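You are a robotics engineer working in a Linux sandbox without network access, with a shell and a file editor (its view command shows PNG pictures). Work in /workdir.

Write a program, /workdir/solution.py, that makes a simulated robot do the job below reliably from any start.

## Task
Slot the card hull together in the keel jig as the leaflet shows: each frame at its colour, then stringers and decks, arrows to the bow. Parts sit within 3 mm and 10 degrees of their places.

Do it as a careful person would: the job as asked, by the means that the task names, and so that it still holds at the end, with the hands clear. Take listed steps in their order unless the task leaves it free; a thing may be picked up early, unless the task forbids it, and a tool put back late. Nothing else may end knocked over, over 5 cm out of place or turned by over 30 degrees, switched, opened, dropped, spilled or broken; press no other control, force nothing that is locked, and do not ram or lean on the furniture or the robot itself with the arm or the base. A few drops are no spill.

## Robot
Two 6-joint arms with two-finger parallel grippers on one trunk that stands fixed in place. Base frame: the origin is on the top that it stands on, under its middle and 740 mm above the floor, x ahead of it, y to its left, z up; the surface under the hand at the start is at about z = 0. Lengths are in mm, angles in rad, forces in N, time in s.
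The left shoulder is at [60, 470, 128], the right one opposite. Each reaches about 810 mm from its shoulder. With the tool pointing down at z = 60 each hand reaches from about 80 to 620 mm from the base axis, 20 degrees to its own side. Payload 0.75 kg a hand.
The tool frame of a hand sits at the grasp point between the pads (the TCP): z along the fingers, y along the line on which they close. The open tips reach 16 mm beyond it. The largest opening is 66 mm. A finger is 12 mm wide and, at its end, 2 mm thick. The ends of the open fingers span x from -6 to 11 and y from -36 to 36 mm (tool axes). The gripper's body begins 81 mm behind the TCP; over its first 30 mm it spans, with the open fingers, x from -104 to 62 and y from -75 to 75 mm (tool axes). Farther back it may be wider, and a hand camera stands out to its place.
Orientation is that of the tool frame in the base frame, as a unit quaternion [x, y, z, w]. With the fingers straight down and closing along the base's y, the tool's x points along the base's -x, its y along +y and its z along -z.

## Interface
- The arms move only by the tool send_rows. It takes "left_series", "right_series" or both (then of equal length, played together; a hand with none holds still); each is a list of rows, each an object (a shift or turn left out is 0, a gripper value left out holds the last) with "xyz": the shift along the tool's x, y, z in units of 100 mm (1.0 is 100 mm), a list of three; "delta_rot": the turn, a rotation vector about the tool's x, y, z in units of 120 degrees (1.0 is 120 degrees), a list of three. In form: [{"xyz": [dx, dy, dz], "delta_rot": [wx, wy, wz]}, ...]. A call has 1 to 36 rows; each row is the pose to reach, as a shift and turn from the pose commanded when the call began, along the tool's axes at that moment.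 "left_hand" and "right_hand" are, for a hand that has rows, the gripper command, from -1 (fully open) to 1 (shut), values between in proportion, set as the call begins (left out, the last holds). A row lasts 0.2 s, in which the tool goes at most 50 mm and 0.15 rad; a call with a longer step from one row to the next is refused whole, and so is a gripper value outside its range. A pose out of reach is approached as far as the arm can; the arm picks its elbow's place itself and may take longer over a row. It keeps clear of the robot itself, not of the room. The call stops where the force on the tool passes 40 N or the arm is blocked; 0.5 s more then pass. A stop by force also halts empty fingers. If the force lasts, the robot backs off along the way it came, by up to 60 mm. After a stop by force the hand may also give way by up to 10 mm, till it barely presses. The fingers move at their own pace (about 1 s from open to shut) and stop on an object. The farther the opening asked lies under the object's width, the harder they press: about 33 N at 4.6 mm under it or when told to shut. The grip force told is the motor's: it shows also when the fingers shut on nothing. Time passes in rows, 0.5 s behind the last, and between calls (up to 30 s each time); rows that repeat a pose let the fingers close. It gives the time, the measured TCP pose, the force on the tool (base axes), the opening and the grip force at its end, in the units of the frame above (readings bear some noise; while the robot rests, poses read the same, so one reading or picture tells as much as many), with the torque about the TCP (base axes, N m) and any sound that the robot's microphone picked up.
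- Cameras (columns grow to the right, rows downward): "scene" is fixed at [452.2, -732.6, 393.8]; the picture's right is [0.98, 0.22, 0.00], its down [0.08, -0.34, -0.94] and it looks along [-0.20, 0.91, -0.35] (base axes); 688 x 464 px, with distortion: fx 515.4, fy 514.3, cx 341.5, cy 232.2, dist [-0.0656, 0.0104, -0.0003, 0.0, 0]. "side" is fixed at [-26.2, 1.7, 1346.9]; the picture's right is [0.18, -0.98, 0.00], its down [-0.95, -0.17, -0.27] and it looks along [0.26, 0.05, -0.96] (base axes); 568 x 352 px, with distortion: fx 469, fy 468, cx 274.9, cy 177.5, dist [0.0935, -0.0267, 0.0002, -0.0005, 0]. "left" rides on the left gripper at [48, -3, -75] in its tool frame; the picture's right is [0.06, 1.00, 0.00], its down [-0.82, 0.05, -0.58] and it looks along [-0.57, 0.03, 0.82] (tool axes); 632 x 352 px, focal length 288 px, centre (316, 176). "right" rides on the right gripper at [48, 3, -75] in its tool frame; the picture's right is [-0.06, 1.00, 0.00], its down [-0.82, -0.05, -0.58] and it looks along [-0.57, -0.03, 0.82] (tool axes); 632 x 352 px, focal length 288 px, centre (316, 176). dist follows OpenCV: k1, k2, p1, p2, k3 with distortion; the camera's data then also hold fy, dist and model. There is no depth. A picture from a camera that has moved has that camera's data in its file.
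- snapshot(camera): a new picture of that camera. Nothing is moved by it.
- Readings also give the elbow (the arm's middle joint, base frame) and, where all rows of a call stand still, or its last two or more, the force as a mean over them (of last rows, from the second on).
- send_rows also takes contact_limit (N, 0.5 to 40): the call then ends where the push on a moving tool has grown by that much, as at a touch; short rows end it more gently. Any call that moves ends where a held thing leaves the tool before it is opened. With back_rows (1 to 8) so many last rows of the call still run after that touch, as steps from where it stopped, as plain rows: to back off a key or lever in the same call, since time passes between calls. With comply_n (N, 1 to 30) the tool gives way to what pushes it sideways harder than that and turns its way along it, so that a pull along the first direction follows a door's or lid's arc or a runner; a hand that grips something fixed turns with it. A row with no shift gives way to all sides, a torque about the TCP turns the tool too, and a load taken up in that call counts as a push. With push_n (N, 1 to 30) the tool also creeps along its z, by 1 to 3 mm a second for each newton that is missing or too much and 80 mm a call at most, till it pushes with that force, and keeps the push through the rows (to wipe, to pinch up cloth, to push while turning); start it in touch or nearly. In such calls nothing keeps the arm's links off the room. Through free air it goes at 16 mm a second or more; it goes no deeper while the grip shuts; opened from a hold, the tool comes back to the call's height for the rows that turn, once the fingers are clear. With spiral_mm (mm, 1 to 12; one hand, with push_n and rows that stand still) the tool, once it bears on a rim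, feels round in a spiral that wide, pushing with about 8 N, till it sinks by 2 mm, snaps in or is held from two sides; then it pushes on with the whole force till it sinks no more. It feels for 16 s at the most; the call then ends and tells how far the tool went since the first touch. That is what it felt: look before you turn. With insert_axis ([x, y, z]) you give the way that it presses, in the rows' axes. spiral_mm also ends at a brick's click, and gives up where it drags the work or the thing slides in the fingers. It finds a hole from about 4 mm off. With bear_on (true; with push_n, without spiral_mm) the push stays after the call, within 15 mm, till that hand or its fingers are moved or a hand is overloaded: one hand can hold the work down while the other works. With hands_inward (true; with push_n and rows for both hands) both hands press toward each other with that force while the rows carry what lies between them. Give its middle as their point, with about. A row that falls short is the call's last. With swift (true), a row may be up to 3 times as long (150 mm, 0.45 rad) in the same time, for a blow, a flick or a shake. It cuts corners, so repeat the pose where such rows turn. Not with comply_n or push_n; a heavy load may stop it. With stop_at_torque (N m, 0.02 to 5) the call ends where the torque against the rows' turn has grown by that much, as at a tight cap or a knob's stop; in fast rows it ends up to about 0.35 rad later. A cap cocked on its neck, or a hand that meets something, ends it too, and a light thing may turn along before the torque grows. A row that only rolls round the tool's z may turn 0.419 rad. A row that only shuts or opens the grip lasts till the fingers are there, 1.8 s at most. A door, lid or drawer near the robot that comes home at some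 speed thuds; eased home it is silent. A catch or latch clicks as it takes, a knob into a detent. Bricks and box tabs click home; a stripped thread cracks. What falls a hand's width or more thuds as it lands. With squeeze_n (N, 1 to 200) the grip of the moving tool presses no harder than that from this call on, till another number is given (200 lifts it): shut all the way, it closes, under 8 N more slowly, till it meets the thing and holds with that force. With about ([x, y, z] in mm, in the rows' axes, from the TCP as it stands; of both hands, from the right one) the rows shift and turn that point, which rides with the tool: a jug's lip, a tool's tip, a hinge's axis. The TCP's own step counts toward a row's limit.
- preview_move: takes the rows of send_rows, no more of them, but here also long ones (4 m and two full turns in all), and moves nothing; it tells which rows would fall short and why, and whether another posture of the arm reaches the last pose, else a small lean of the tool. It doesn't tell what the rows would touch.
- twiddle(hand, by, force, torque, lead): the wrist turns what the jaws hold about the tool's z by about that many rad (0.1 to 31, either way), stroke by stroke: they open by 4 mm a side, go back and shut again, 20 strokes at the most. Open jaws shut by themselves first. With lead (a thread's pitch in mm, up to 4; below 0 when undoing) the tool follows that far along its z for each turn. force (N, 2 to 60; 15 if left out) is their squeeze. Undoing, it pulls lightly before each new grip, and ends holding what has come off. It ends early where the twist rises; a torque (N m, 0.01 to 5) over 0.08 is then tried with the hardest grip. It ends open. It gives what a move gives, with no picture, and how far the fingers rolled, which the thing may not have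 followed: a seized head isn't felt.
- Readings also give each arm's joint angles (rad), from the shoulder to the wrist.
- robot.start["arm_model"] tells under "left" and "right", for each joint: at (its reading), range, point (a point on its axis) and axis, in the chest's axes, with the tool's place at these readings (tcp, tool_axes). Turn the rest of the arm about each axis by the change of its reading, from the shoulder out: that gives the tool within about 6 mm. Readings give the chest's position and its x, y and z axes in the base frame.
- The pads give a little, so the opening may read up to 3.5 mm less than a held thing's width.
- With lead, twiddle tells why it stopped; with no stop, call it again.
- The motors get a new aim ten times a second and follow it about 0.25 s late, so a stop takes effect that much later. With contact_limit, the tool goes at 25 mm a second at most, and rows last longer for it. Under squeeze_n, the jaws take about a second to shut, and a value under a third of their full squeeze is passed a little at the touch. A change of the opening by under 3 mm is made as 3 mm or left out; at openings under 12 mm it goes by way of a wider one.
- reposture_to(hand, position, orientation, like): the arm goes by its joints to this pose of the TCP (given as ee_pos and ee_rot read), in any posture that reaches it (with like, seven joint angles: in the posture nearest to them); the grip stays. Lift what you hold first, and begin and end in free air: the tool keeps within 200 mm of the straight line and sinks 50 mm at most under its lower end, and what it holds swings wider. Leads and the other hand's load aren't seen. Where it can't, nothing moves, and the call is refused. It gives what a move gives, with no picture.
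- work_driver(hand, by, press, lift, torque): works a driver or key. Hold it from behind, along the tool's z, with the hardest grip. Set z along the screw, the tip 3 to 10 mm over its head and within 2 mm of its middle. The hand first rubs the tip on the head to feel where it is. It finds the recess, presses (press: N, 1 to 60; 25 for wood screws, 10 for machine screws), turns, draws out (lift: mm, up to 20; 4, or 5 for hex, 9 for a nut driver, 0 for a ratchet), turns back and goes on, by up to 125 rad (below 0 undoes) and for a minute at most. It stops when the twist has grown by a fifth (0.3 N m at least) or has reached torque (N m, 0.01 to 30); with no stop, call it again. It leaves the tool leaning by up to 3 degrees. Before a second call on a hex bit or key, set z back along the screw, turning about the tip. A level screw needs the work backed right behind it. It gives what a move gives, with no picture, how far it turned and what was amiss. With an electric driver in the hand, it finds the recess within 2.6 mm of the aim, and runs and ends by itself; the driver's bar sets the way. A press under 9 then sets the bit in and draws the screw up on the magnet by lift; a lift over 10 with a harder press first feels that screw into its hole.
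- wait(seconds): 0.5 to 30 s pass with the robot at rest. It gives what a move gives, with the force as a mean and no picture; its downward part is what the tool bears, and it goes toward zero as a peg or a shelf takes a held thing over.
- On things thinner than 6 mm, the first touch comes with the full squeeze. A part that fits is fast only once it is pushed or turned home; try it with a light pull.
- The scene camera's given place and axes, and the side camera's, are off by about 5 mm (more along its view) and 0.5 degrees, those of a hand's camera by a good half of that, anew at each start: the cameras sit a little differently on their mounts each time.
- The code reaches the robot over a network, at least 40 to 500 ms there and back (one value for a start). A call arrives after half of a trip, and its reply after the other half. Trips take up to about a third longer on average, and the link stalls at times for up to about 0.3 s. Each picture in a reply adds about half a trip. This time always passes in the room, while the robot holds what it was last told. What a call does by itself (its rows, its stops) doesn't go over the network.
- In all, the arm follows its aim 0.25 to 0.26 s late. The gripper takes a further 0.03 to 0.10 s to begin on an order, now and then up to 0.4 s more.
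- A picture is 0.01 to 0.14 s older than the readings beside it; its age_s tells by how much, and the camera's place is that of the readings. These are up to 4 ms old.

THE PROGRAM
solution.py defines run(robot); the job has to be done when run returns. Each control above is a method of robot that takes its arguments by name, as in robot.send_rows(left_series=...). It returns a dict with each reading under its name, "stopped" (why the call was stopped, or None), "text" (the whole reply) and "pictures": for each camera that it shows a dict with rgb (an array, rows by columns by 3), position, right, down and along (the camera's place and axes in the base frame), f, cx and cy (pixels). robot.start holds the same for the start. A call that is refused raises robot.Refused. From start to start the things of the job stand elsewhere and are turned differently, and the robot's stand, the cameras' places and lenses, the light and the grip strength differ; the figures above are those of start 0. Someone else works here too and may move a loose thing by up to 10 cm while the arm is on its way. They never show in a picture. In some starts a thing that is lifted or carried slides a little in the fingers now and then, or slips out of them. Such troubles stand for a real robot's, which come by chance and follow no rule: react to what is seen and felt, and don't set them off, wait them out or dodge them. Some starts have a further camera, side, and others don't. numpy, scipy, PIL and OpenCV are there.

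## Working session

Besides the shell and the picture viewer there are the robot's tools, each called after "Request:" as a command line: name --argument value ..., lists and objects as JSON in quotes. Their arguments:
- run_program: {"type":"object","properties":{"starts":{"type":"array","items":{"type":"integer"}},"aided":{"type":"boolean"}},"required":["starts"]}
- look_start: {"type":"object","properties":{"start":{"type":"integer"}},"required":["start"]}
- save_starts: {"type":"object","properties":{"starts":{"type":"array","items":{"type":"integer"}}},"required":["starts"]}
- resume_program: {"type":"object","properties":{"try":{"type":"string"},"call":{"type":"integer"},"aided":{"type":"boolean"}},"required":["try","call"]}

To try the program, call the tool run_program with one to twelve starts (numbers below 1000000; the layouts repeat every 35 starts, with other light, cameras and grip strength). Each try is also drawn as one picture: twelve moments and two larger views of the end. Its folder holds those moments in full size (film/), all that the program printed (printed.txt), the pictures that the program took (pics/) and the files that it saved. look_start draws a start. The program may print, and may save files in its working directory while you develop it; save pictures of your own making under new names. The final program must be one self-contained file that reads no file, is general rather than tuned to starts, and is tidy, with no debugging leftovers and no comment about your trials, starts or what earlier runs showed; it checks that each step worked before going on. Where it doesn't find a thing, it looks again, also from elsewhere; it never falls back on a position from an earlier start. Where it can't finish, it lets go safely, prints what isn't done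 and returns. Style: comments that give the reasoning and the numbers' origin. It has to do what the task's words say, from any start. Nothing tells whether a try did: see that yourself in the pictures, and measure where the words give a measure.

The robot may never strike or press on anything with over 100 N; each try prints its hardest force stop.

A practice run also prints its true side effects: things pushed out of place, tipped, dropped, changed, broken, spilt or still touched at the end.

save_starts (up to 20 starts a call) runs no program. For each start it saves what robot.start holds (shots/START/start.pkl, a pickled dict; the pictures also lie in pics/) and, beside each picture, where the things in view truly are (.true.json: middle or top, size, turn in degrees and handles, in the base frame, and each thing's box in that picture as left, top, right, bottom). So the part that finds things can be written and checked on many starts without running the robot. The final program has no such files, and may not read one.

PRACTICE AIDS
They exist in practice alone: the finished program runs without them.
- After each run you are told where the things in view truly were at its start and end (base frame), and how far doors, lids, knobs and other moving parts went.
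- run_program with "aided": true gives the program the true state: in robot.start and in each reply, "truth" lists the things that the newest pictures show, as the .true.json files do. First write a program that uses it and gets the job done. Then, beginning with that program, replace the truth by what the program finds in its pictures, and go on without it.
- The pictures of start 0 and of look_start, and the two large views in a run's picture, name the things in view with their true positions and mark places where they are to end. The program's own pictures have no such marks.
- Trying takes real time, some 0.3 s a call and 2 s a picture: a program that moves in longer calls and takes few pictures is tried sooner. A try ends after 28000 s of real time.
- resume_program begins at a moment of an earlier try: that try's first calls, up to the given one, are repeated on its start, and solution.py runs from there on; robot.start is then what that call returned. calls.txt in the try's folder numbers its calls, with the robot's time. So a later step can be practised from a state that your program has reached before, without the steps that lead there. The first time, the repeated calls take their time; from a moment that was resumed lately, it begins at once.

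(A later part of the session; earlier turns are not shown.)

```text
      see 148l 0.68/480 0.1s (0.1 0.0) | stern 0.20/7 by [ 0.4 -3.1  0.   0.   0.   0.5] at [190.5 -36.3   0. ] 12.7
      SEEK FAILED stern deck
   !! send_rows stopped in row 10 (left hand): the arm was blocked (upper arm on something outside); the commanded pose is now the measured one
TROUBLE the left arm stopped: stopped in row 10 (left hand): the arm was blocked (upper arm on something outside); the commanded pose is now the measured one
   545.0 c382 l 11 to [-249.   326.4  256. ] miss [64.3 19.5 -1.3  0.3  0.8  1. ] open 65.5 grip 0.0 F [-1.  1. -2.]
Trying again: the left arm stopped: stopped in row 10 (left hand): the arm was blocked (upper arm on something outside); the commanded pose is now the measured one.
RECOVER [c382] bow deck
TROUBLE the bow deck cannot be put in its place
Not done: the bow deck cannot be put in its place.
FINISH [c382]
   548.2 c384 l  8 to [-126.6  279.5  216. ] miss [ 1.1  0.1  2.7 -0.1 -0.1 -0.2] open 65.5 grip 0.0 F [-5.  7. -3.]
   550.9 c385 r 10 to [-126.3 -315.8  215.3] miss [ 2.9 -1.9  2.5  0.1 -0.1 -0. ] open 65.9 grip 0.1 F [-9. -6. -9.]
Not in place: bow deck, fore deck, middle deck, stern deck.
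END keel [271.   23.5  44. ] off [-0.3  0.6 -0.1  0.   0.3  0. ]
END red frame [271.2 168.2  40.9] off [ 0.1 -0.3  0.1 -0.   0.3  0.5]
END orange frame [271.3 126.3  40.9] off [ 0.2 -0.4  0.  -0.4  0.1  0.2]
END yellow frame [271.   84.5  40.7] off [ 0.1 -0.1 -0.3 -0.  -0.2  1.2]
END green frame [271.2  42.6  40.8] off [ 0.2  0.1 -0.2 -0.1  0.2  1.5]
END teal frame [271.1   0.6  40.9] off [ 0.1  0.1 -0.2  0.1  0.   1.4]
END blue frame [271.  -41.5  40.9] off [ 0.1  0.1 -0.2  0.4 -0.2  1. ]
END purple frame [271.2 -83.6  41. ] off [ 0.2  0.  -0.1  0.3 -0.1  1.1]
END pink frame [ 270.9 -125.5   41.2] off [ 0.   0.   0.   0.2 -0.3  1. ]
END black frame [ 271.  -167.3   41.2] off [-0.   0.3  0.   0.2 -0.1 -0.2]
END far stringer [292.7 -22.1  57.7] off [-0.2 -1.7 -0.2  0.1 -0.7 -0.1]
END near stringer [249.1 -22.9  58.1] off [-0.1 -2.4  0.   0.   0.7 -0.2]
END fore deck [478.2 381.7  10.1] off [206.8 318.3 -65.5   0.5   0.4 176.2]
real 704 cpu 35 sim 550.9

start 3: the program ran to its end; ended at 579 s after 366 calls; force stops 0; side effects: none; picture: runs/013_start3/film.png
truly, at the start (base frame, mm): keel middle [473.0, 25.0, 36.0], turned -90.0 degrees; red frame middle [335.0, -20.0, 31.0], turned -90.0 degrees; orange frame middle [335.0, 140.0, 31.0], turned -90.0 degrees; yellow frame middle [335.0, -100.0, 31.0], turned -90.0 degrees; green frame middle [335.0, 60.0, 31.0], turned -90.0 degrees; teal frame middle [335.0, 180.0, 31.0], turned -90.0 degrees; blue frame middle [335.0, -140.0, 31.0], turned -90.0 degrees; purple frame middle [335.0, 100.0, 31.0], turned -90.0 degrees; pink frame middle [335.0, -60.0, 31.0], turned -90.0 degrees; black frame middle [335.0, 20.0, 31.0], turned -90.0 degrees; stringer middle [409.0, 20.0, 14.0], turned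 -90.0 degrees; stringer middle [441.0, 20.0, 14.0], turned -90.0 degrees; bow deck middle [415.0, -253.0, 10.0], turned -90.0 degrees; fore deck middle [422.0, 339.0, 10.0], turned -13.0 degrees; middle deck middle [202.0, -298.0, 10.0], turned 104.0 degrees; stern deck middle [168.0, 317.0, 10.0], turned 33.0 degrees
truly, at the end (base frame, mm): keel middle [217.0, 25.0, 44.0], turned -90.0 degrees; red frame middle [217.0, 170.0, 41.0], turned -90.0 degrees; orange frame middle [217.0, 128.0, 41.0], turned -90.0 degrees; yellow frame middle [217.0, 86.0, 41.0], turned -90.0 degrees; green frame middle [217.0, 44.0, 41.0], turned -90.0 degrees; teal frame middle [217.0, 2.0, 41.0], turned -90.0 degrees; blue frame middle [217.0, -40.0, 41.0], turned -90.0 degrees; purple frame middle [217.0, -82.0, 41.0], turned -90.0 degrees; pink frame middle [217.0, -124.0, 41.0], turned -90.0 degrees; black frame middle [217.0, -165.0, 41.0], turned -90.0 degrees; stringer middle [239.0, -19.0, 58.0], turned -90.0 degrees; stringer middle [195.0, -20.0, 58.0], turned -90.0 degrees; bow deck middle [415.0, -253.0, 10.0], turned -90.0 degrees; fore deck middle [422.0, 339.0, 10.0], turned -13.0 degrees; middle deck middle [202.0, -298.0, 10.0], turned 104.0 degrees; stern deck middle [168.0, 317.0, 10.0], turned 33.0 degrees
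04.8  98.2  -0. ] 116.1
      see 140l 0.72/477 0.1s (0.0 0.0) | stern 0.65/5 by [ 3.1  5.4  0.   0.   0.  -0.6] at [192.   87.3   0. ] -63.6
      see 140l 0.72/477 0.1s (0.0 0.0) | stern 0.38/4 by [-6.4  1.5  0.  -0.  -0.  -1. ] at [196.6 102.6   0. ] -154.1
      see 140l 0.72/474 0.1s (0.0 0.0) | stern 0.29/6 by [-3.6  2.1 -0.  -0.  -0.  -0.5] at [195.1  83.6  -0. ] 26.5
      see 140l 0.72/475 0.1s (0.0 0.0) | stern 0.39/4 by [-0.6 -3.4 -0.   0.  -0.  -0.4] at [200.4  95.7  -0. ] -63.4
      SEEK FAILED stern deck
   !! send_rows stopped in row 12 (left hand): the arm was blocked (upper arm on something outside); the commanded pose is now the measured one
TROUBLE the left arm stopped: stopped in row 12 (left hand): the arm was blocked (upper arm on something outside); the commanded pose is now the measured one
   572.0 c363 l 12 to [-190.3  318.1  255.6] miss [53.  18.4  0.2  0.4  0.3  1. ] open 66.1 grip 0.0 F [2. 1. 2.]
Trying again: the left arm stopped: stopped in row 12 (left hand): the arm was blocked (upper arm on something outside); the commanded pose is now the measured one.
RECOVER [c363] bow deck
TROUBLE the bow deck cannot be put in its place
Not done: the bow deck cannot be put in its place.
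FINISH [c363]
   575.6 c365 l  8 to [-71.5 275.3 214.2] miss [-0.5 -0.6  1.4 -0.   0.   0. ] open 66.1 grip 0.0 F [-8.  7. -7.]
   578.9 c366 r 12 to [ -75.3 -320.   216.6] miss [ 0.4  2.2 -2.4 -0.8  0.   0.4] open 66.1 grip 0.0 F [-8. -6. -6.]
Not in place: bow deck, fore deck, middle deck, stern deck.
END keel [217.3  28.   44.2] off [-0.4  0.4 -0.2 -0.   0.1 -0. ]
END red frame [216.7 172.6  41.6] off [ 0.  -0.3 -0.1  0.2  0.5 -0.1]
END orange frame [217.3 131.1  41.1] off [ 0.7 -0.  -0.4 -0.3 -0.2 -0.2]
END yellow frame [217.3  89.1  41.2] off [ 0.3 -0.1 -0.2 -0.4  0.1  1. ]
END green frame [217.5  47.1  41.3] off [ 0.1 -0.   0.  -0.1  0.2 -0.1]
END teal frame [217.6   5.   41.1] off [ 0.1 -0.1 -0.1  0.   0.2 -0. ]
END blue frame [217.9 -37.1  40.9] off [ 0.1 -0.1 -0.2  0.2  0.   0.1]
END purple frame [218.2 -79.   40.7] off [ 0.2  0.  -0.2  0.1  0.1  0.1]
END pink frame [ 218.3 -120.9   40.7] off [ 0.   0.  -0.1 -0.1  0.1  0.3]
END black frame [ 218.4 -162.8   40.4] off [-0.1  0.3 -0.3  0.3 -0.   0.3]
END far stringer [240.  -16.6  57.6] off [ 0.4 -0.7 -0.5  0.1 -0.8  0.2]
END near stringer [196.1 -17.7  58. ] off [ 0.4 -1.5 -0.1  0.   0.8 -0. ]
END fore deck [421.  343.3  11.8] off [205.6 273.8 -65.4  -0.1  -0.2  76.7]
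real 704 cpu 35 sim 578.9

start 5: the program ran to its end; ended at 752 s after 527 calls; force stops 0; side effects: none; picture: runs/013_start5/film.png
truly, at the start (base frame, mm): keel middle [473.0, 75.0, 36.0], turned -90.0 degrees; red frame middle [335.0, 30.0, 31.0], turned -90.0 degrees; orange frame middle [335.0, 190.0, 31.0], turned -90.0 degrees; yellow frame middle [335.0, -50.0, 31.0], turned -90.0 degrees; green frame middle [335.0, 110.0, 31.0], turned -90.0 degrees; teal frame middle [335.0, 230.0, 31.0], turned -90.0 degrees; blue frame middle [335.0, -90.0, 31.0], turned -90.0 degrees; purple frame middle [335.0, 150.0, 31.0], turned -90.0 degrees; pink frame middle [335.0, -10.0, 31.0], turned -90.0 degrees; black frame middle [335.0, 70.0, 31.0], turned -90.0 degrees; stringer middle [409.0, 70.0, 14.0], turned -90.0 degrees; stringer middle [441.0, 70.0, 14.0], turned -90.0 degrees; bow deck middle [357.0, -222.0, 10.0], turned 157.0 degrees; fore deck middle [377.0, 471.0, 10.0], turned -110.0 degrees; middle deck middle [153.0, -208.0, 10.0], turned -66.0 degrees; stern deck middle [149.0, 327.0, 10.0], turned 8.0 degrees
truly, at the end (base frame, mm): keel middle [217.0, 76.0, 44.0], turned -90.0 degrees; red frame middle [217.0, 221.0, 41.0], turned -90.0 degrees; orange frame middle [217.0, 179.0, 41.0], turned -90.0 degrees; yellow frame middle [217.0, 137.0, 41.0], turned -90.0 degrees; green frame middle [217.0, 95.0, 41.0], turned -90.0 degrees; teal frame middle [217.0, 53.0, 41.0], turned -90.0 degrees; blue frame middle [217.0, 11.0, 41.0], turned -90.0 degrees; purple frame middle [217.0, -31.0, 41.0], turned -89.0 degrees; pink frame middle [217.0, -73.0, 41.0], turned -90.0 degrees; black frame middle [217.0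, -115.0, 41.0], turned -90.0 degrees; stringer middle [239.0, 33.0, 58.0], turned -90.0 degrees; stringer middle [195.0, 32.0, 58.0], turned -90.0 degrees; bow deck middle [217.0, 232.0, 76.0], turned -90.0 degrees; fore deck middle [217.0, 116.0, 76.0], turned -90.0 degrees; middle deck middle [217.0, 11.0, 76.0], turned -90.0 degrees; stern deck middle [217.0, -83.0, 76.0], turned -90.0 degrees
 -0. ] open 23.0 grip 14.8 F [ 8. 15. -0.]
   737.9 c517 r  5 to [-118.3 -143.7   89.9] miss [-0.3  0.  -0.8 -0.1 -0.   0. ] open 23.0 grip 14.6 F [2. 3. 7.]
   739.0 c518 r  2 to [-118.3 -143.7   86.9] miss [ 0.6  0.3  1.3  0.1 -0.   0. ] open 23.0 grip 15.2 F [ 0.  2. 11.]
      see 212l 213r 0.71/430 0.68/441 0.2s (0.1 0.0) (0.2 0.1) | hull [0.2 0.2 0.  0.3] | stern 0.77/60 0.77/145 by [-0.  -0.1  0.1 -0.1  0.1  0. ] off [ 0.4  0.6 -0.4  0.2 -0.6  0.1]
LET_GO [c520] right stern deck keel
   741.6 c521 r  6 to [-117.3 -143.2   88.5] miss [-0.4 -0.7 -0.3 -0.5  0.1  0.1] open 36.3 grip 0.1 F [-3. -3. -5.]
   743.1 c522 r  3 to [-117.7 -143.9  103.2] miss [ 0.4  0.7  1.2  0.1 -0.1  0.2] open 36.3 grip 0.1 F [-1.  0. -9.]
   744.4 c523 r  3 to [-117.3 -143.2  126.1] miss [0.1 0.5 1.1 0.1 0.1 0.1] open 36.3 grip 0.1 F [-0. -0. -9.]
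      see 214l 215r 0.70/433 0.65/494 0.2s (0.2 0.1) (0.3 0.1) | hull [ 0.1  0.3  0.  -0. ] | stern 0.82/66 0.82/123 by [-0.4  0.1 -0.   0.   0.4 -0.2] off [ 0.   0.7 -0.4  0.2 -0.2 -0. ]
      arrow [[0.65, None], [0.72, None]]
FINISH [c525]
   748.5 c526 l 11 to [-70.1 228.6 215.8] miss [ 0.3 -0.5 -1.9 -0.1 -0.2 -0.1] open 65.9 grip 0.0 F [-10.   7.  -9.]
   751.6 c527 r 12 to [ -69.  -366.8  216. ] miss [ 0.5  1.1  0.4  0.1 -0.4 -0.2] open 65.9 grip 0.0 F [ 2.  2. -6.]
The hull is built.
END keel [213.7  74.5  44. ] off [ 0.1  0.3  0.  -0.  -0.  -0.1]
END red frame [214.2 219.6  40.9] off [ 0.5  0.  -0.1  0.  -0.9 -0.3]
END orange frame [214.1 177.5  40.8] off [ 0.5  0.1 -0.2  0.2 -0.9 -0.5]
END yellow frame [213.8 135.2  40.9] off [ 0.1 -0.2 -0.1  0.2 -0.3 -0.1]
END green frame [213.8  93.6  41.1] off [ 0.1 -0.1  0.1 -0.3 -0.1 -0.4]
END teal frame [213.9  51.4  41. ] off [0.1 0.1 0.  0.6 0.5 0.1]
END blue frame [213.7   9.5  40.9] off [ 0.2  0.1 -0.1  0.1 -0.  -0. ]
END purple frame [213.4 -32.3  41.1] off [-0.   0.1  0.  -0.   0.1  0.6]
END pink frame [213.2 -74.5  40.9] off [-0.1 -0.  -0.2 -0.1 -0.  -0. ]
END black frame [ 213.1 -116.2   40.8] off [ 0.1  0.4 -0.3  0.3 -0.2 -0.5]
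END far stringer [235.6  31.8  57.8] off [ 0.1  1.3 -0.2  0.2 -0.6 -0.2]
END near stringer [191.1  31.3  57.6] off [-1.1  0.8 -0.4  0.1  4.3  0.4]
END bow deck [214.3 230.7  75.6] off [ 0.1  0.2  0.1  0.   0.2 -0.2]
END fore deck [213.8 114.8  75.7] off [-0.   0.3  0.1  0.4  0.   0.4]
END middle deck [213.6  10.1  75.4] off [ 0.1  0.6 -0.1  0.  -0.1  0.2]
END stern deck [213.3 -83.8  75.1] off [ 0.   0.7 -0.4  0.2 -0.2 -0. ]
real 989 cpu 54 sim 751.6

start 7: the program ran to its end; ended at 929 s after 543 calls; force stops 0; side effects: none; picture: runs/013_start7/film.png
truly, at the start (base frame, mm): keel middle [523.0, 75.0, 36.0], turned -90.0 degrees; red frame middle [385.0, 30.0, 31.0], turned -90.0 degrees; orange frame middle [385.0, 190.0, 31.0], turned -90.0 degrees; yellow frame middle [385.0, -50.0, 31.0], turned -90.0 degrees; green frame middle [385.0, 110.0, 31.0], turned -90.0 degrees; teal frame middle [385.0, 230.0, 31.0], turned -90.0 degrees; blue frame middle [385.0, -90.0, 31.0], turned -90.0 degrees; purple frame middle [385.0, 150.0, 31.0], turned -90.0 degrees; pink frame middle [385.0, -10.0, 31.0], turned -90.0 degrees; black frame middle [385.0, 70.0, 31.0], turned -90.0 degrees; stringer middle [459.0, 70.0, 14.0], turned -90.0 degrees; stringer middle [491.0, 70.0, 14.0], turned -90.0 degrees; bow deck middle [322.0, -189.0, 10.0], turned 73.0 degrees; fore deck middle [392.0, 401.0, 10.0], turned 84.0 degrees; middle deck middle [160.0, -92.0, 10.0], turned 93.0 degrees; stern deck middle [218.0, 418.0, 10.0], turned -43.0 degrees
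truly, at the end (base frame, mm): keel middle [267.0, 75.0, 44.0], turned -90.0 degrees; red frame middle [267.0, 219.0, 41.0], turned -90.0 degrees; orange frame middle [267.0, 178.0, 41.0], turned -90.0 degrees; yellow frame middle [267.0, 135.0, 41.0], turned -90.0 degrees; green frame middle [267.0, 93.0, 41.0], turned -90.0 degrees; teal frame middle [267.0, 51.0, 41.0], turned -90.0 degrees; blue frame middle [267.0, 9.0, 41.0], turned -90.0 degrees; purple frame middle [267.0, -33.0, 41.0], turned -90.0 degrees; pink frame middle [267.0, -75.0, 41.0], turned -90.0 degrees; black frame middle [267.0, -117.0, 41.0], turned -90.0 degrees; stringer middle [289.0, 29.0, 58.0], turned -90.0 degrees; stringer middle [245.0, 31.0, 58.0], turned -90.0 degrees; bow deck middle [267.0, 230.0, 76.0], turned -89.0 degrees; fore deck middle [267.0, 114.0, 76.0], turned -90.0 degrees; middle deck middle [267.0, 9.0, 76.0], turned -90.0 degrees; stern deck middle [267.0, -85.0, 76.0], turned -90.0 degrees
2.9 -0.1  0.2 -0. ]
   911.2 c533 l  4 to [-117.9 -143.9   90.8] miss [ 0.1  0.7 -0.8 -0.2 -0.   0. ] open 23.3 grip 12.1 F [ 2. -6.  7.]
   912.6 c534 l  2 to [-117.9 -143.9   87.8] miss [ 0.6 -0.   1.6  0.1 -0.  -0. ] open 23.3 grip 11.7 F [-6. 14.  1.]
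      see 222r 223l 0.71/581 0.72/380 0.2s (0.1 0.0) (0.4 0.1) | hull [-0.1 -0.8 -0.2  0.8] | stern 0.81/79 0.78/197 by [ 0.   0.   0.1 -0.  -0.   0. ] off [ 0.2 -0.4 -0.1  0.1 -0.6 -0.1]
LET_GO [c536] left stern deck keel
   916.0 c537 l  6 to [-117.1 -144.6   89.6] miss [-0.2  0.7  0.8 -0.   0.   0. ] open 36.2 grip 0.0 F [-2.  2. -2.]
   917.9 c538 l  3 to [-117.4 -143.8  105.4] miss [-0.1  0.9  0.6  0.2 -0.   0. ] open 36.2 grip 0.0 F [-2.  3. -9.]
   919.3 c539 l  3 to [-117.5 -142.9  126.1] miss [-0.1  0.2 -0.2  0.1  0.1 -0.1] open 36.2 grip 0.1 F [-13.  29.  -8.]
      see 224r 225l 0.72/597 0.73/322 0.2s (0.1 0.0) (0.3 0.0) | hull [-0.1 -0.8 -0.1  0.2] | stern 0.83/87 0.82/121 by [-0.3 -0.2 -0.  -0.1  0.5 -0.1] off [-0.  -0.5 -0.1  0.  -0.2 -0.2]
      arrow [[None, -0.08], [0.88, -0.1]]
FINISH [c541]
   925.4 c542 l 18 to [-126.4  227.2  215.4] miss [ 0.5  0.1 -0.7  0.3  0.  -0.2] open 66.0 grip 0.1 F [ 8. -9.  5.]
   929.1 c543 r 10 to [-124.8 -368.2  214. ] miss [-0.1  0.2 -0.8  0.2  0.3 -0.1] open 66.0 grip 0.0 F [-8. -5. -7.]
The hull is built.
END keel [270.1  74.4  44.8] off [-0.1 -0.8 -0.1 -0.   0.2 -0. ]
END red frame [270.7 219.2  41.4] off [ 0.3 -0.   0.1  0.3 -0.5 -0.1]
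END orange frame [270.3 177.   41.5] off [-0.  -0.2  0.   0.4 -0.1  0.2]
END yellow frame [270.6 135.5  41.5] off [ 0.2  0.1 -0.1 -0.1  0.2  0.1]
END green frame [270.2  93.4  41.7] off [ 0.1 -0.  -0.  -0.2 -0.1 -0.5]
END teal frame [270.2  51.2  41.7] off [ 0.3 -0.1 -0.2  0.  -0.2 -0.1]
END blue frame [270.    9.4  41.8] off [ 0.1  0.1 -0.1  0.1  0.  -0.4]
END purple frame [269.7 -32.6  42. ] off [ 0.1 -0.1 -0.1 -0.3 -0.4 -0.4]
END pink frame [269.7 -74.8  42.1] off [ 0.2 -0.2 -0.2 -0.2 -0.2 -0.1]
END black frame [ 269.5 -116.6   42. ] off [ 0.2  0.1 -0.3  0.1 -0.3 -0.3]
END far stringer [292.   28.9  58.4] off [ 0.  -1.5 -0.5  0.  -0.5 -0.1]
END near stringer [248.1  31.2  58.7] off [ 0.   0.7 -0.3  0.2  0.  -0. ]
END bow deck [270.4 230.3  75.8] off [-0.3 -0.2  0.1 -0.4 -0.5  0.3]
END fore deck [270.1 114.   76.3] off [-0.2 -0.5  0.2  0.2 -0.3  0.1]
END middle deck [270.4   9.   76.5] off [ 0.5 -0.4  0.   0.3 -0.4 -0.1]
END stern deck [269.7 -85.1  76.6] off [-0.  -0.5 -0.1  0.  -0.2 -0.2]
real 1164 cpu 59 sim 929.1

start 11: the program ran to its end; ended at 645 s after 490 calls; force stops 0; side effects: none; picture: runs/013_start11/film.png
truly, at the start (base frame, mm): keel middle [523.0, 125.0, 36.0], turned -90.0 degrees; red frame middle [385.0, 80.0, 31.0], turned -90.0 degrees; orange frame middle [385.0, 240.0, 31.0], turned -90.0 degrees; yellow frame middle [385.0, 0.0, 31.0], turned -90.0 degrees; green frame middle [385.0, 160.0, 31.0], turned -90.0 degrees; teal frame middle [385.0, 280.0, 31.0], turned -90.0 degrees; blue frame middle [385.0, -40.0, 31.0], turned -90.0 degrees; purple frame middle [385.0, 200.0, 31.0], turned -90.0 degrees; pink frame middle [385.0, 40.0, 31.0], turned -90.0 degrees; black frame middle [385.0, 120.0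, 31.0], turned -90.0 degrees; stringer middle [459.0, 120.0, 14.0], turned -90.0 degrees; stringer middle [491.0, 120.0, 14.0], turned -90.0 degrees; bow deck middle [432.0, -119.0, 10.0], turned -126.0 degrees; fore deck middle [398.0, 387.0, 10.0], turned 173.0 degrees; middle deck middle [148.0, -145.0, 10.0], turned 6.0 degrees; stern deck middle [208.0, 389.0, 10.0], turned 137.0 degrees
truly, at the end (base frame, mm): keel middle [267.0, 125.0, 44.0], turned -90.0 degrees; red frame middle [267.0, 270.0, 41.0], turned -90.0 degrees; yellow frame middle [267.0, 186.0, 41.0], turned -89.0 degrees; green frame middle [267.0, 144.0, 41.0], turned -89.0 degrees; blue frame middle [267.0, 60.0, 41.0], turned -89.0 degrees; purple frame middle [267.0, 18.0, 41.0], turned -89.0 degrees; pink frame middle [267.0, -24.0, 41.0], turned -89.0 degrees; black frame middle [267.0, -66.0, 41.0], turned -90.0 degrees; stringer middle [289.0, 84.0, 58.0], turned -90.0 degrees; stringer middle [245.0, 82.0, 58.0], turned -90.0 degrees; bow deck middle [267.0, 281.0, 76.0], turned -90.0 degrees; fore deck middle [267.0, 165.0, 76.0], turned -90.0 degrees; middle deck middle [267.0, 60.0, 76.0], turned -90.0 degrees; stern deck middle [267.0, -34.0, 76.0], turned -90.0 degrees; gun platform middle [250.0, -330.0, 16.0], turned -90.0 degrees; main gun middle [325.0, -333.0, 10.0], turned -90.0 degrees
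 grip 11.1 F [ 12. -25.   3.]
   628.0 c480 l  4 to [-117.9 -143.    90.9] miss [-0.8 -0.4  2.9 -0.1 -0.  -0.1] open 23.4 grip 12.0 F [  8. -17.   4.]
   629.8 c481 l  3 to [-117.9 -143.    87.9] miss [-0.2 -0.3  2.2 -0.1  0.  -0.2] open 23.4 grip 12.0 F [-8. 15.  4.]
      see 195r 196l 0.71/565 0.75/474 0.2s (0.2 0.0) (0.4 0.1) | hull [-0.  -0.2 -0.1  1. ] | stern 0.82/79 0.77/147 by [-0.   0.1  0.   0.4 -0.  -0. ] off [-0.4  0.4 -0.2  0.2 -0.5 -0.1]
LET_GO [c483] left stern deck keel
   632.1 c484 l  6 to [-117.2 -142.4   89.7] miss [-0.3 -0.5 -1.4  0.1  0.3  0.1] open 36.3 grip 0.1 F [-2.  4. -4.]
   633.5 c485 l  3 to [-117.6 -142.9  103.4] miss [ 1.  -0.8 -0.6  0.   0.   0. ] open 36.3 grip 0.1 F [ 1. -2. -8.]
   634.6 c486 l  3 to [-116.6 -143.7  125.7] miss [-0.  -0.6 -3.3  0.1  0.1 -0. ] open 36.3 grip 0.0 F [ 1. -1. -8.]
      see 197r 198l 0.70/608 0.71/490 0.2s (0.1 0.0) (0.3 0.0) | hull [-0.  -0.3 -0.   0.4] | stern 0.83/88 0.81/124 by [0.1 0.2 0.  0.1 0.  0. ] off [-0.3  0.6 -0.2  0.3 -0.4 -0.1]
      arrow [[None, -0.16], [0.8, -0.09]]
FINISH [c488]
   640.9 c489 l 24 to [-134.7  177.6  215.7] miss [-0.2 -0.3  0.8  0.2  0.1  0. ] open 66.0 grip 0.0 F [ 8. -7.  3.]
   644.9 c490 r 10 to [-134.2 -417.8  214.8] miss [ 1.2  0.4 -0.2  0.  -0.   0. ] open 66.0 grip 0.1 F [-8. -6. -7.]
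The hull is built.
END keel [278.7 124.5  44.3] off [-0.  -0.3 -0.  -0.   0.4 -0. ]
END red frame [279.1 269.7  41.2] off [ 0.6  0.1  0.2 -0.3 -1.1  0.1]
END orange frame [279.  227.2  41. ] off [ 0.2 -0.3 -0.1  0.2 -0.2  0.9]
END yellow frame [279.1 185.3  41.1] off [ 0.1 -0.2 -0.1 -0.1  0.3  0.9]
END green frame [278.9 143.3  41.2] off [ 0.1 -0.2 -0.1  0.   0.1  0.8]
END teal frame [278.7 101.3  41.2] off [ 0.1 -0.2 -0.2  0.  -0.2  0.5]
END blue frame [278.5  59.3  41.4] off [ 0.1 -0.1 -0.   0.1 -0.3  0.7]
END purple frame [278.4  17.4  41.5] off [ 0.  -0.1 -0.   0.1 -0.2  0.4]
END pink frame [278.2 -24.7  41.6] off [-0.2 -0.2  0.   0.  -0.1  0.2]
END black frame [278.4 -66.5  41.5] off [ 0.1 -0.1 -0.2  0.  -0.4 -0.7]
END far stringer [300.6  83.   57.9] off [ 0.   2.5 -0.3 -0.1 -1.6 -0.3]
END near stringer [256.5  81.7  58.2] off [-0.5  1.1 -0.4  0.   1.   0. ]
END bow deck [279.4 280.9  75.6] off [ 0.2  0.2  0.1 -0.3 -0.6 -0.3]
END fore deck [279.2 165.   75.9] off [ 0.2  0.5  0.2  0.5 -0.3 -0.1]
END middle deck [279.2  59.2  75.8] off [ 0.4 -0.4 -0.1  0.2 -0.4  0.1]
END stern deck [278.4 -33.9  75.9] off [-0.3  0.6 -0.2  0.3 -0.4 -0.1]
real 869 cpu 48 sim 644.9

start 12: the program ran to its end; ended at 623 s after 498 calls; force stops 0; side effects: none; picture: runs/013_start12/film.png
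truly, at the start (base frame, mm): keel middle [473.0, 125.0, 36.0], turned -90.0 degrees; red frame middle [335.0, 80.0, 31.0], turned -90.0 degrees; orange frame middle [335.0, 240.0, 31.0], turned -90.0 degrees; yellow frame middle [335.0, 0.0, 31.0], turned -90.0 degrees; green frame middle [335.0, 160.0, 31.0], turned -90.0 degrees; teal frame middle [335.0, 280.0, 31.0], turned -90.0 degrees; blue frame middle [335.0, -40.0, 31.0], turned -90.0 degrees; purple frame middle [335.0, 200.0, 31.0], turned -90.0 degrees; pink frame middle [335.0, 40.0, 31.0], turned -90.0 degrees; black frame middle [335.0, 120.0, 31.0], turned -90.0 degrees; stringer middle [409.0, 120.0, 14.0], turned -90.0 degrees; stringer middle [441.0, 120.0, 14.0], turned -90.0 degrees; bow deck middle [303.0, -178.0, 10.0], turned -148.0 degrees; fore deck middle [311.0, 435.0, 10.0], turned 38.0 degrees; middle deck middle [102.0, -146.0, 10.0], turned -148.0 degrees; stern deck middle [25.0, 232.0, 10.0], turned 151.0 degrees
truly, at the end (base frame, mm): keel middle [217.0, 125.0, 44.0], turned -90.0 degrees; red frame middle [217.0, 270.0, 41.0], turned -90.0 degrees; orange frame middle [217.0, 228.0, 41.0], turned -90.0 degrees; yellow frame middle [217.0, 186.0, 41.0], turned -89.0 degrees; green frame middle [217.0, 144.0, 41.0], turned -89.0 degrees; teal frame middle [217.0, 102.0, 41.0], turned -89.0 degrees; blue frame middle [217.0, 60.0, 41.0], turned -89.0 degrees; purple frame middle [217.0, 18.0, 41.0], turned -89.0 degrees; pink frame middle [217.0, -24.0, 41.0], turned -89.0 degrees; black frame middle [217.0, -66.0, 41.0], turned -90.0 degrees; stringer middle [239.0, 81.0, 58.0], turned -90.0 degrees; stringer middle [195.0, 81.0, 58.0], turned -90.0 degrees; bow deck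 middle [217.0, 281.0, 76.0], turned -90.0 degrees; fore deck middle [217.0, 166.0, 76.0], turned -90.0 degrees; middle deck middle [217.0, 60.0, 76.0], turned -90.0 degrees; stern deck middle [217.0, -34.0, 76.0], turned -90.0 degrees
ip 11.5 F [  6. -22.  -0.]
   608.6 c488 l  4 to [-118.2 -147.9   90.7] miss [0.1 0.5 0.6 0.2 0.1 0.1] open 23.2 grip 11.6 F [  6. -16.   4.]
   610.2 c489 l  2 to [-118.2 -147.9   87.7] miss [ 0.3  0.3  1.8 -0.2 -0.1  0.1] open 23.2 grip 10.6 F [ 3. -8. 13.]
      see 205r 206l 0.70/512 0.73/390 0.2s (0.2 0.0) (0.2 0.1) | hull [-0.   0.  -0.  -0.3] | stern 0.79/62 0.75/155 by [-0.1  0.   0.   0.   0.1 -0.2] off [ 0.4 -0.2 -0.2  0.   0.5 -0.3]
LET_GO [c491] left stern deck keel
   612.5 c492 l  6 to [-117.7 -148.7   89.5] miss [-0.2  0.2  2.5 -0.2 -0.   0.1] open 36.4 grip 0.1 F [-5. 18. -5.]
   614.0 c493 l  3 to [-117.9 -148.6  107.1] miss [ 0.2  0.1 -0.8  0.  -0.  -0.1] open 36.4 grip 0.0 F [ 0.  2. -9.]
   615.2 c494 l  3 to [-117.7 -148.5  125.8] miss [ 0.1  0.2 -0.7 -0.2 -0.2  0. ] open 36.4 grip 0.0 F [  1.   1. -10.]
      see 207r 208l 0.69/531 0.71/347 0.2s (0.1 0.0) (0.2 0.1) | hull [-0.   0.   0.  -0.2] | stern 0.83/71 0.81/113 by [-0.4  0.2  0.1  0.  -0.3  0. ] off [-0.   0.  -0.1  0.   0.2 -0.2]
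      arrow [[None, -0.2], [None, -0.17]]
FINISH [c496]
   619.6 c497 l 16 to [-72.5 175.2 214.1] miss [-1.2 -1.5  0.3 -0.   0.  -0.3] open 66.1 grip 0.1 F [  9. -10.   4.]
   623.0 c498 r 11 to [ -77.9 -420.1  214.4] miss [ 0.7  0.4 -0.1 -0.1 -0.   0.3] open 66.1 grip 0.0 F [-8. -6. -7.]
The hull is built.
END keel [219.2 127.2  45.4] off [-0.   0.   0.  -0.  -0.2  0.1]
END red frame [218.  271.9  42.5] off [ 0.6 -0.2  0.2  0.5 -0.6 -0.9]
END orange frame [218.5 230.3  42.1] off [ 0.4 -0.1 -0.3 -0.4 -0.1 -0.4]
END yellow frame [218.8 188.2  42.3] off [ 0.2 -0.2 -0.1 -0.3  0.   1. ]
END green frame [219.1 146.3  42.3] off [ 0.1 -0.3 -0.1 -0.8  0.1  0.8]
END teal frame [219.7 104.1  42.3] off [ 0.1  0.  -0.1  0.3  0.2  0.9]
END blue frame [220.   62.2  42.1] off [ 0.1 -0.1 -0.2 -0.2 -0.1  0.8]
END purple frame [220.3  20.   42.2] off [ 0.  -0.3 -0.1 -0.1 -0.2  0.9]
END pink frame [220.7 -22.   42.4] off [-0.  -0.1  0.1  0.2 -0.1  0.5]
END black frame [221.3 -63.8  42.3] off [ 0.  -0.  -0.1  0.   0.3 -0.4]
END far stringer [241.8  82.8  59.3] off [ 0.3 -0.8 -0.3 -0.4 -0.5 -0.2]
END near stringer [197.7  82.1  58.7] off [-0.1 -0.9 -0.4 -0.1  1.5  0.2]
END bow deck [217.3 282.9  77. ] off [ 0.1 -0.3  0.1  0.2 -0.4 -0.1]
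END fore deck [218.4 167.5  76.9] off [-0.1  0.4  0.   0.2  0.  -0.1]
END middle deck [220.1  62.   76.6] off [ 0.6 -0.2 -0.2  0.4  0.1 -0. ]
END stern deck [220.5 -31.7  76.8] off [-0.   0.  -0.1  0.   0.2 -0.2]
real 857 cpu 51 sim 623.0

start 17: the program ran to its end; ended at 492 s after 362 calls; force stops 1, the hardest at 40 N; side effects: pressed on wallx+ with the arm or base; picture: runs/013_start17/film.png
truly, at the start (base frame, mm): keel middle [473.0, 25.0, 36.0], turned -90.0 degrees; red frame middle [335.0, -20.0, 31.0], turned -90.0 degrees; orange frame middle [335.0, 140.0, 31.0], turned -90.0 degrees; yellow frame middle [335.0, -100.0, 31.0], turned -90.0 degrees; green frame middle [335.0, 60.0, 31.0], turned -90.0 degrees; teal frame middle [335.0, 180.0, 31.0], turned -90.0 degrees; blue frame middle [335.0, -140.0, 31.0], turned -90.0 degrees; purple frame middle [335.0, 100.0, 31.0], turned -90.0 degrees; pink frame middle [335.0, -60.0, 31.0], turned -90.0 degrees; black frame middle [335.0, 20.0, 31.0], turned -90.0 degrees; stringer middle [409.0, 20.0, 14.0], turned -90.0 degrees; stringer middle [441.0, 20.0, 14.0], turned -90.0 degrees; bow deck middle [193.0, -243.0, 10.0], turned -139.0 degrees; fore deck middle [425.0, 398.0, 10.0], turned -74.0 degrees; middle deck middle [69.0, -141.0, 10.0], turned 92.0 degrees; stern deck middle [92.0, 267.0, 10.0], turned -127.0 degrees
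truly, at the end (base frame, mm): keel middle [217.0, 25.0, 44.0], turned -90.0 degrees; red frame middle [217.0, 170.0, 41.0], turned -90.0 degrees; orange frame middle [217.0, 128.0, 41.0], turned -90.0 degrees; yellow frame middle [217.0, 86.0, 41.0], turned -90.0 degrees; green frame middle [217.0, 44.0, 41.0], turned -90.0 degrees; teal frame middle [217.0, 2.0, 41.0], turned -90.0 degrees; blue frame middle [217.0, -40.0, 41.0], turned -90.0 degrees; purple frame middle [217.0, -82.0, 41.0], turned -90.0 degrees; pink frame middle [217.0, -123.0, 41.0], turned -90.0 degrees; black frame middle [217.0, -166.0, 41.0], turned -90.0 degrees; stringer middle [239.0, -18.0, 58.0], turned -90.0 degrees; stringer middle [195.0, -18.0, 58.0], turned -90.0 degrees; bow deck middle [193.0, -243.0, 10.0], turned -139.0 degrees; fore deck middle [425.0, 398.0, 10.0], turned -74.0 degrees; middle deck middle [69.0, -141.0, 10.0], turned 92.0 degrees; stern deck middle [92.0, 267.0, 10.0], turned -127.0 degrees
. -8.]
Trying again: the left arm stopped: stopped in row 10 (left hand): the arm was blocked (upper arm on something outside); the commanded pose is now the measured one.
RECOVER [c355] bow deck
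FIT_IN [c355] bow deck
TAKE [c355] bow deck
LOCATE [c355] bow deck
   482.3 c357 l  9 to [ 31.7 386.4 255.8] miss [-0.2  0.7  0.4 -0.2  0.2  0.2] open 65.4 grip 0.0 F [-11.   2.  -7.]
      see 140l 0.73/479 0.1s (0.1 0.0)
      spot bow deck 0.00
      spot middle deck 0.00
      spot stern deck 0.12 [183.4 -25.8   0. ] 27
   !! send_rows stopped in row 11 (left hand): the arm was blocked (upper arm on something outside); the commanded pose is now the measured one
TROUBLE the left arm stopped: stopped in row 11 (left hand): the arm was blocked (upper arm on something outside); the commanded pose is now the measured one
   485.6 c359 l 12 to [-198.4  316.8  255.5] miss [63.9 21.3 -0.9  0.1  0.5  1.5] open 65.4 grip 0.2 F [ 0.  3. -3.]
Trying again: the left arm stopped: stopped in row 11 (left hand): the arm was blocked (upper arm on something outside); the commanded pose is now the measured one.
RECOVER [c359] bow deck
TROUBLE the bow deck cannot be put in its place
Not done: the bow deck cannot be put in its place.
FINISH [c359]
   488.8 c361 l  8 to [-76.3 274.9 215.8] miss [ 0.3 -0.   1.2  0.   0.  -0. ] open 65.4 grip 0.0 F [-7.  9. -6.]
   491.9 c362 r 12 to [ -77.5 -320.4  213.6] miss [ 0.3  1.1  0.7 -0.6 -0.1 -0.2] open 66.0 grip 0.1 F [-8. -5. -8.]
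Not in place: bow deck, fore deck, middle deck, stern deck.
END keel [221.   27.5  44.8] off [-0.2  0.4 -0.2 -0.   0.1 -0. ]
END red frame [221.1 172.2  41.1] off [ 0.1 -0.1 -0.1  0.4  0.7  0. ]
END orange frame [221.2 130.4  41.2] off [ 0.3 -0.2 -0.2 -0.1  0.3  0.2]
END yellow frame [221.3  88.5  41.5] off [ 0.4 -0.2 -0.1 -0.5  0.1  0.6]
END green frame [221.1  46.4  41.7] off [ 0.1 -0.1 -0.  -0.1  0.2  0. ]
END teal frame [221.1   4.4  41.8] off [ 0.  -0.1 -0.2 -0.1  0.1  0.1]
END blue frame [221.1 -37.4  41.9] off [ 0.1  0.1 -0.2  0.   0.1  0.2]
END purple frame [221.2 -79.6  42.2] off [ 0.1 -0.2 -0.1  0.   0.1  0.4]
END pink frame [ 221.3 -121.4   42.5] off [ 0.   0.1  0.  -0.1  0.1  0.1]
END black frame [ 221.5 -163.5   42.4] off [ 0.2  0.1 -0.2  0.3  0.  -0. ]
END far stringer [243.7 -15.7  58.4] off [ 0.7  0.7 -0.6  0.2 -0.7  0.3]
END near stringer [199.2 -16.2  58.9] off [-0.1  0.3 -0.2 -0.   1.2 -0.1]
END fore deck [427.9 401.2   9.3] off [207.7 333.3 -65.5  -0.2  -0.2  16.4]
real 629 cpu 30 sim 491.9

start 29: the program ran to its end; ended at 507 s after 363 calls; force stops 0; side effects: none; picture: runs/013_start29/film.png
truly, at the start (base frame, mm): keel middle [523.0, 25.0, 36.0], turned -90.0 degrees; red frame middle [385.0, -20.0, 31.0], turned -90.0 degrees; orange frame middle [385.0, 140.0, 31.0], turned -90.0 degrees; yellow frame middle [385.0, -100.0, 31.0], turned -90.0 degrees; green frame middle [385.0, 60.0, 31.0], turned -90.0 degrees; teal frame middle [385.0, 180.0, 31.0], turned -90.0 degrees; blue frame middle [385.0, -140.0, 31.0], turned -90.0 degrees; purple frame middle [385.0, 100.0, 31.0], turned -90.0 degrees; pink frame middle [385.0, -60.0, 31.0], turned -90.0 degrees; black frame middle [385.0, 20.0, 31.0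], turned -90.0 degrees; stringer middle [459.0, 20.0, 14.0], turned -90.0 degrees; stringer middle [491.0, 20.0, 14.0], turned -90.0 degrees; bow deck middle [368.0, -293.0, 10.0], turned 12.0 degrees; fore deck middle [354.0, 350.0, 10.0], turned 113.0 degrees; middle deck middle [206.0, -307.0, 10.0], turned 140.0 degrees; stern deck middle [144.0, 310.0, 10.0], turned 4.0 degrees
truly, at the end (base frame, mm): keel middle [267.0, 26.0, 44.0], turned -90.0 degrees; red frame middle [267.0, 171.0, 41.0], turned -90.0 degrees; orange frame middle [267.0, 129.0, 41.0], turned -90.0 degrees; yellow frame middle [267.0, 87.0, 41.0], turned -90.0 degrees; green frame middle [267.0, 45.0, 41.0], turned -90.0 degrees; teal frame middle [267.0, 3.0, 41.0], turned -89.0 degrees; blue frame middle [267.0, -39.0, 41.0], turned -89.0 degrees; purple frame middle [267.0, -82.0, 41.0], turned -89.0 degrees; pink frame middle [267.0, -123.0, 41.0], turned -89.0 degrees; black frame middle [267.0, -165.0, 41.0], turned -90.0 degrees; stringer middle [289.0, -19.0, 58.0], turned -90.0 degrees; stringer middle [245.0, -20.0, 58.0], turned -90.0 degrees; bow deck middle [368.0, -293.0, 10.0], turned 12.0 degrees; fore deck middle [354.0, 350.0, 10.0], turned 113.0 degrees; middle deck middle [206.0, -307.0, 10.0], turned 140.0 degrees; stern deck middle [144.0, 310.0, 10.0], turned 4.0 degrees
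-0. ] 126.5
      see 140l 0.70/468 0.1s (0.0 0.0) | stern 0.12/9 by [ 0.2 -0.3  0.  -0.   0.  -0. ] at [179.  -53.4   0. ] -52.9
      see 140l 0.71/470 0.1s (0.0 0.0) | stern 0.24/9 by [-0.  -1.7 -0.   0.   0.  -1. ] at [180.  -37.7  -0. ] -143.9
      see 140l 0.70/468 0.1s (0.0 0.0) | stern 0.14/8 by [ 0.6  0.1 -0.  -0.  -0.  -0.4] at [193.5 -54.6  -0. ] 36.7
      see 140l 0.70/470 0.1s (0.0 0.0) | stern 0.13/7 by [-1.5 -1.  -0.   0.  -0.  -0.1] at [193.3 -40.4  -0. ] -53.1
      SEEK FAILED stern deck
   !! send_rows stopped in row 11 (left hand): the arm was blocked (upper arm on something outside); the commanded pose is now the measured one
TROUBLE the left arm stopped: stopped in row 11 (left hand): the arm was blocked (upper arm on something outside); the commanded pose is now the measured one
   500.9 c360 l 11 to [-241.2  320.9  251.5] miss [57.1 18.8 -1.9  0.2  0.1  1.5] open 66.1 grip 0.1 F [-0.  1. -3.]
Trying again: the left arm stopped: stopped in row 11 (left hand): the arm was blocked (upper arm on something outside); the commanded pose is now the measured one.
RECOVER [c360] bow deck
TROUBLE the bow deck cannot be put in its place
Not done: the bow deck cannot be put in its place.
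FINISH [c360]
   504.2 c362 l  8 to [-123.7  278.3  217.6] miss [-0.9 -0.7 -0.  -0.4  0.   0.1] open 66.1 grip 0.0 F [-8.  7. -4.]
   506.8 c363 r 10 to [-119.4 -317.   215.5] miss [ 1.3 -1.6 -0.6  0.6 -0.2 -0.1] open 66.1 grip 0.1 F [-9. -7. -9.]
Not in place: bow deck, fore deck, middle deck, stern deck.
END keel [264.9  24.3  43. ] off [-0.2  0.6 -0.2 -0.   0.1  0. ]
END red frame [265.9 169.   39.5] off [ 0.  -0.3  0.1 -0.1  0.1  0.6]
END orange frame [265.7 127.1  39.6] off [ 0.2 -0.5  0.  -0.6 -0.1  0.5]
END yellow frame [265.2  85.5  39.5] off [-0.   0.1 -0.2 -0.2 -0.2  0.6]
END green frame [265.   43.5  39.7] off [ 0.1  0.1 -0.2 -0.2 -0.2  0.4]
END teal frame [264.6   1.4  39.9] off [ 0.   0.1 -0.2  0.1 -0.2  0.5]
END blue frame [264.2 -40.7  40.2] off [-0.1  0.1 -0.1  0.2 -0.3  0.3]
END purple frame [264.1 -82.8  40.3] off [ 0.1 -0.  -0.1  0.2 -0.3  0.6]
END pink frame [ 263.8 -124.7   40.5] off [ 0.   0.1 -0.1  0.2 -0.3  0.5]
END black frame [ 263.5 -166.4   41. ] off [-0.3  0.2  0.3 -0.1  0.4 -0.1]
END far stringer [286.4 -21.   56.5] off [-0.1 -1.2 -0.5  0.1 -1.3  0.1]
END near stringer [242.4 -21.   57.4] off [-0.4 -1.5  0.1  0.   0.8 -0.1]
END fore deck [353.9 348.1   7.4] off [  86.8  284.5  -65.3   -0.3   -0.5 -157. ]
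real 637 cpu 33 sim 506.8

start 30: the program ran to its end; ended at 894 s after 513 calls; force stops 0; side effects: none; picture: runs/013_start30/film.png
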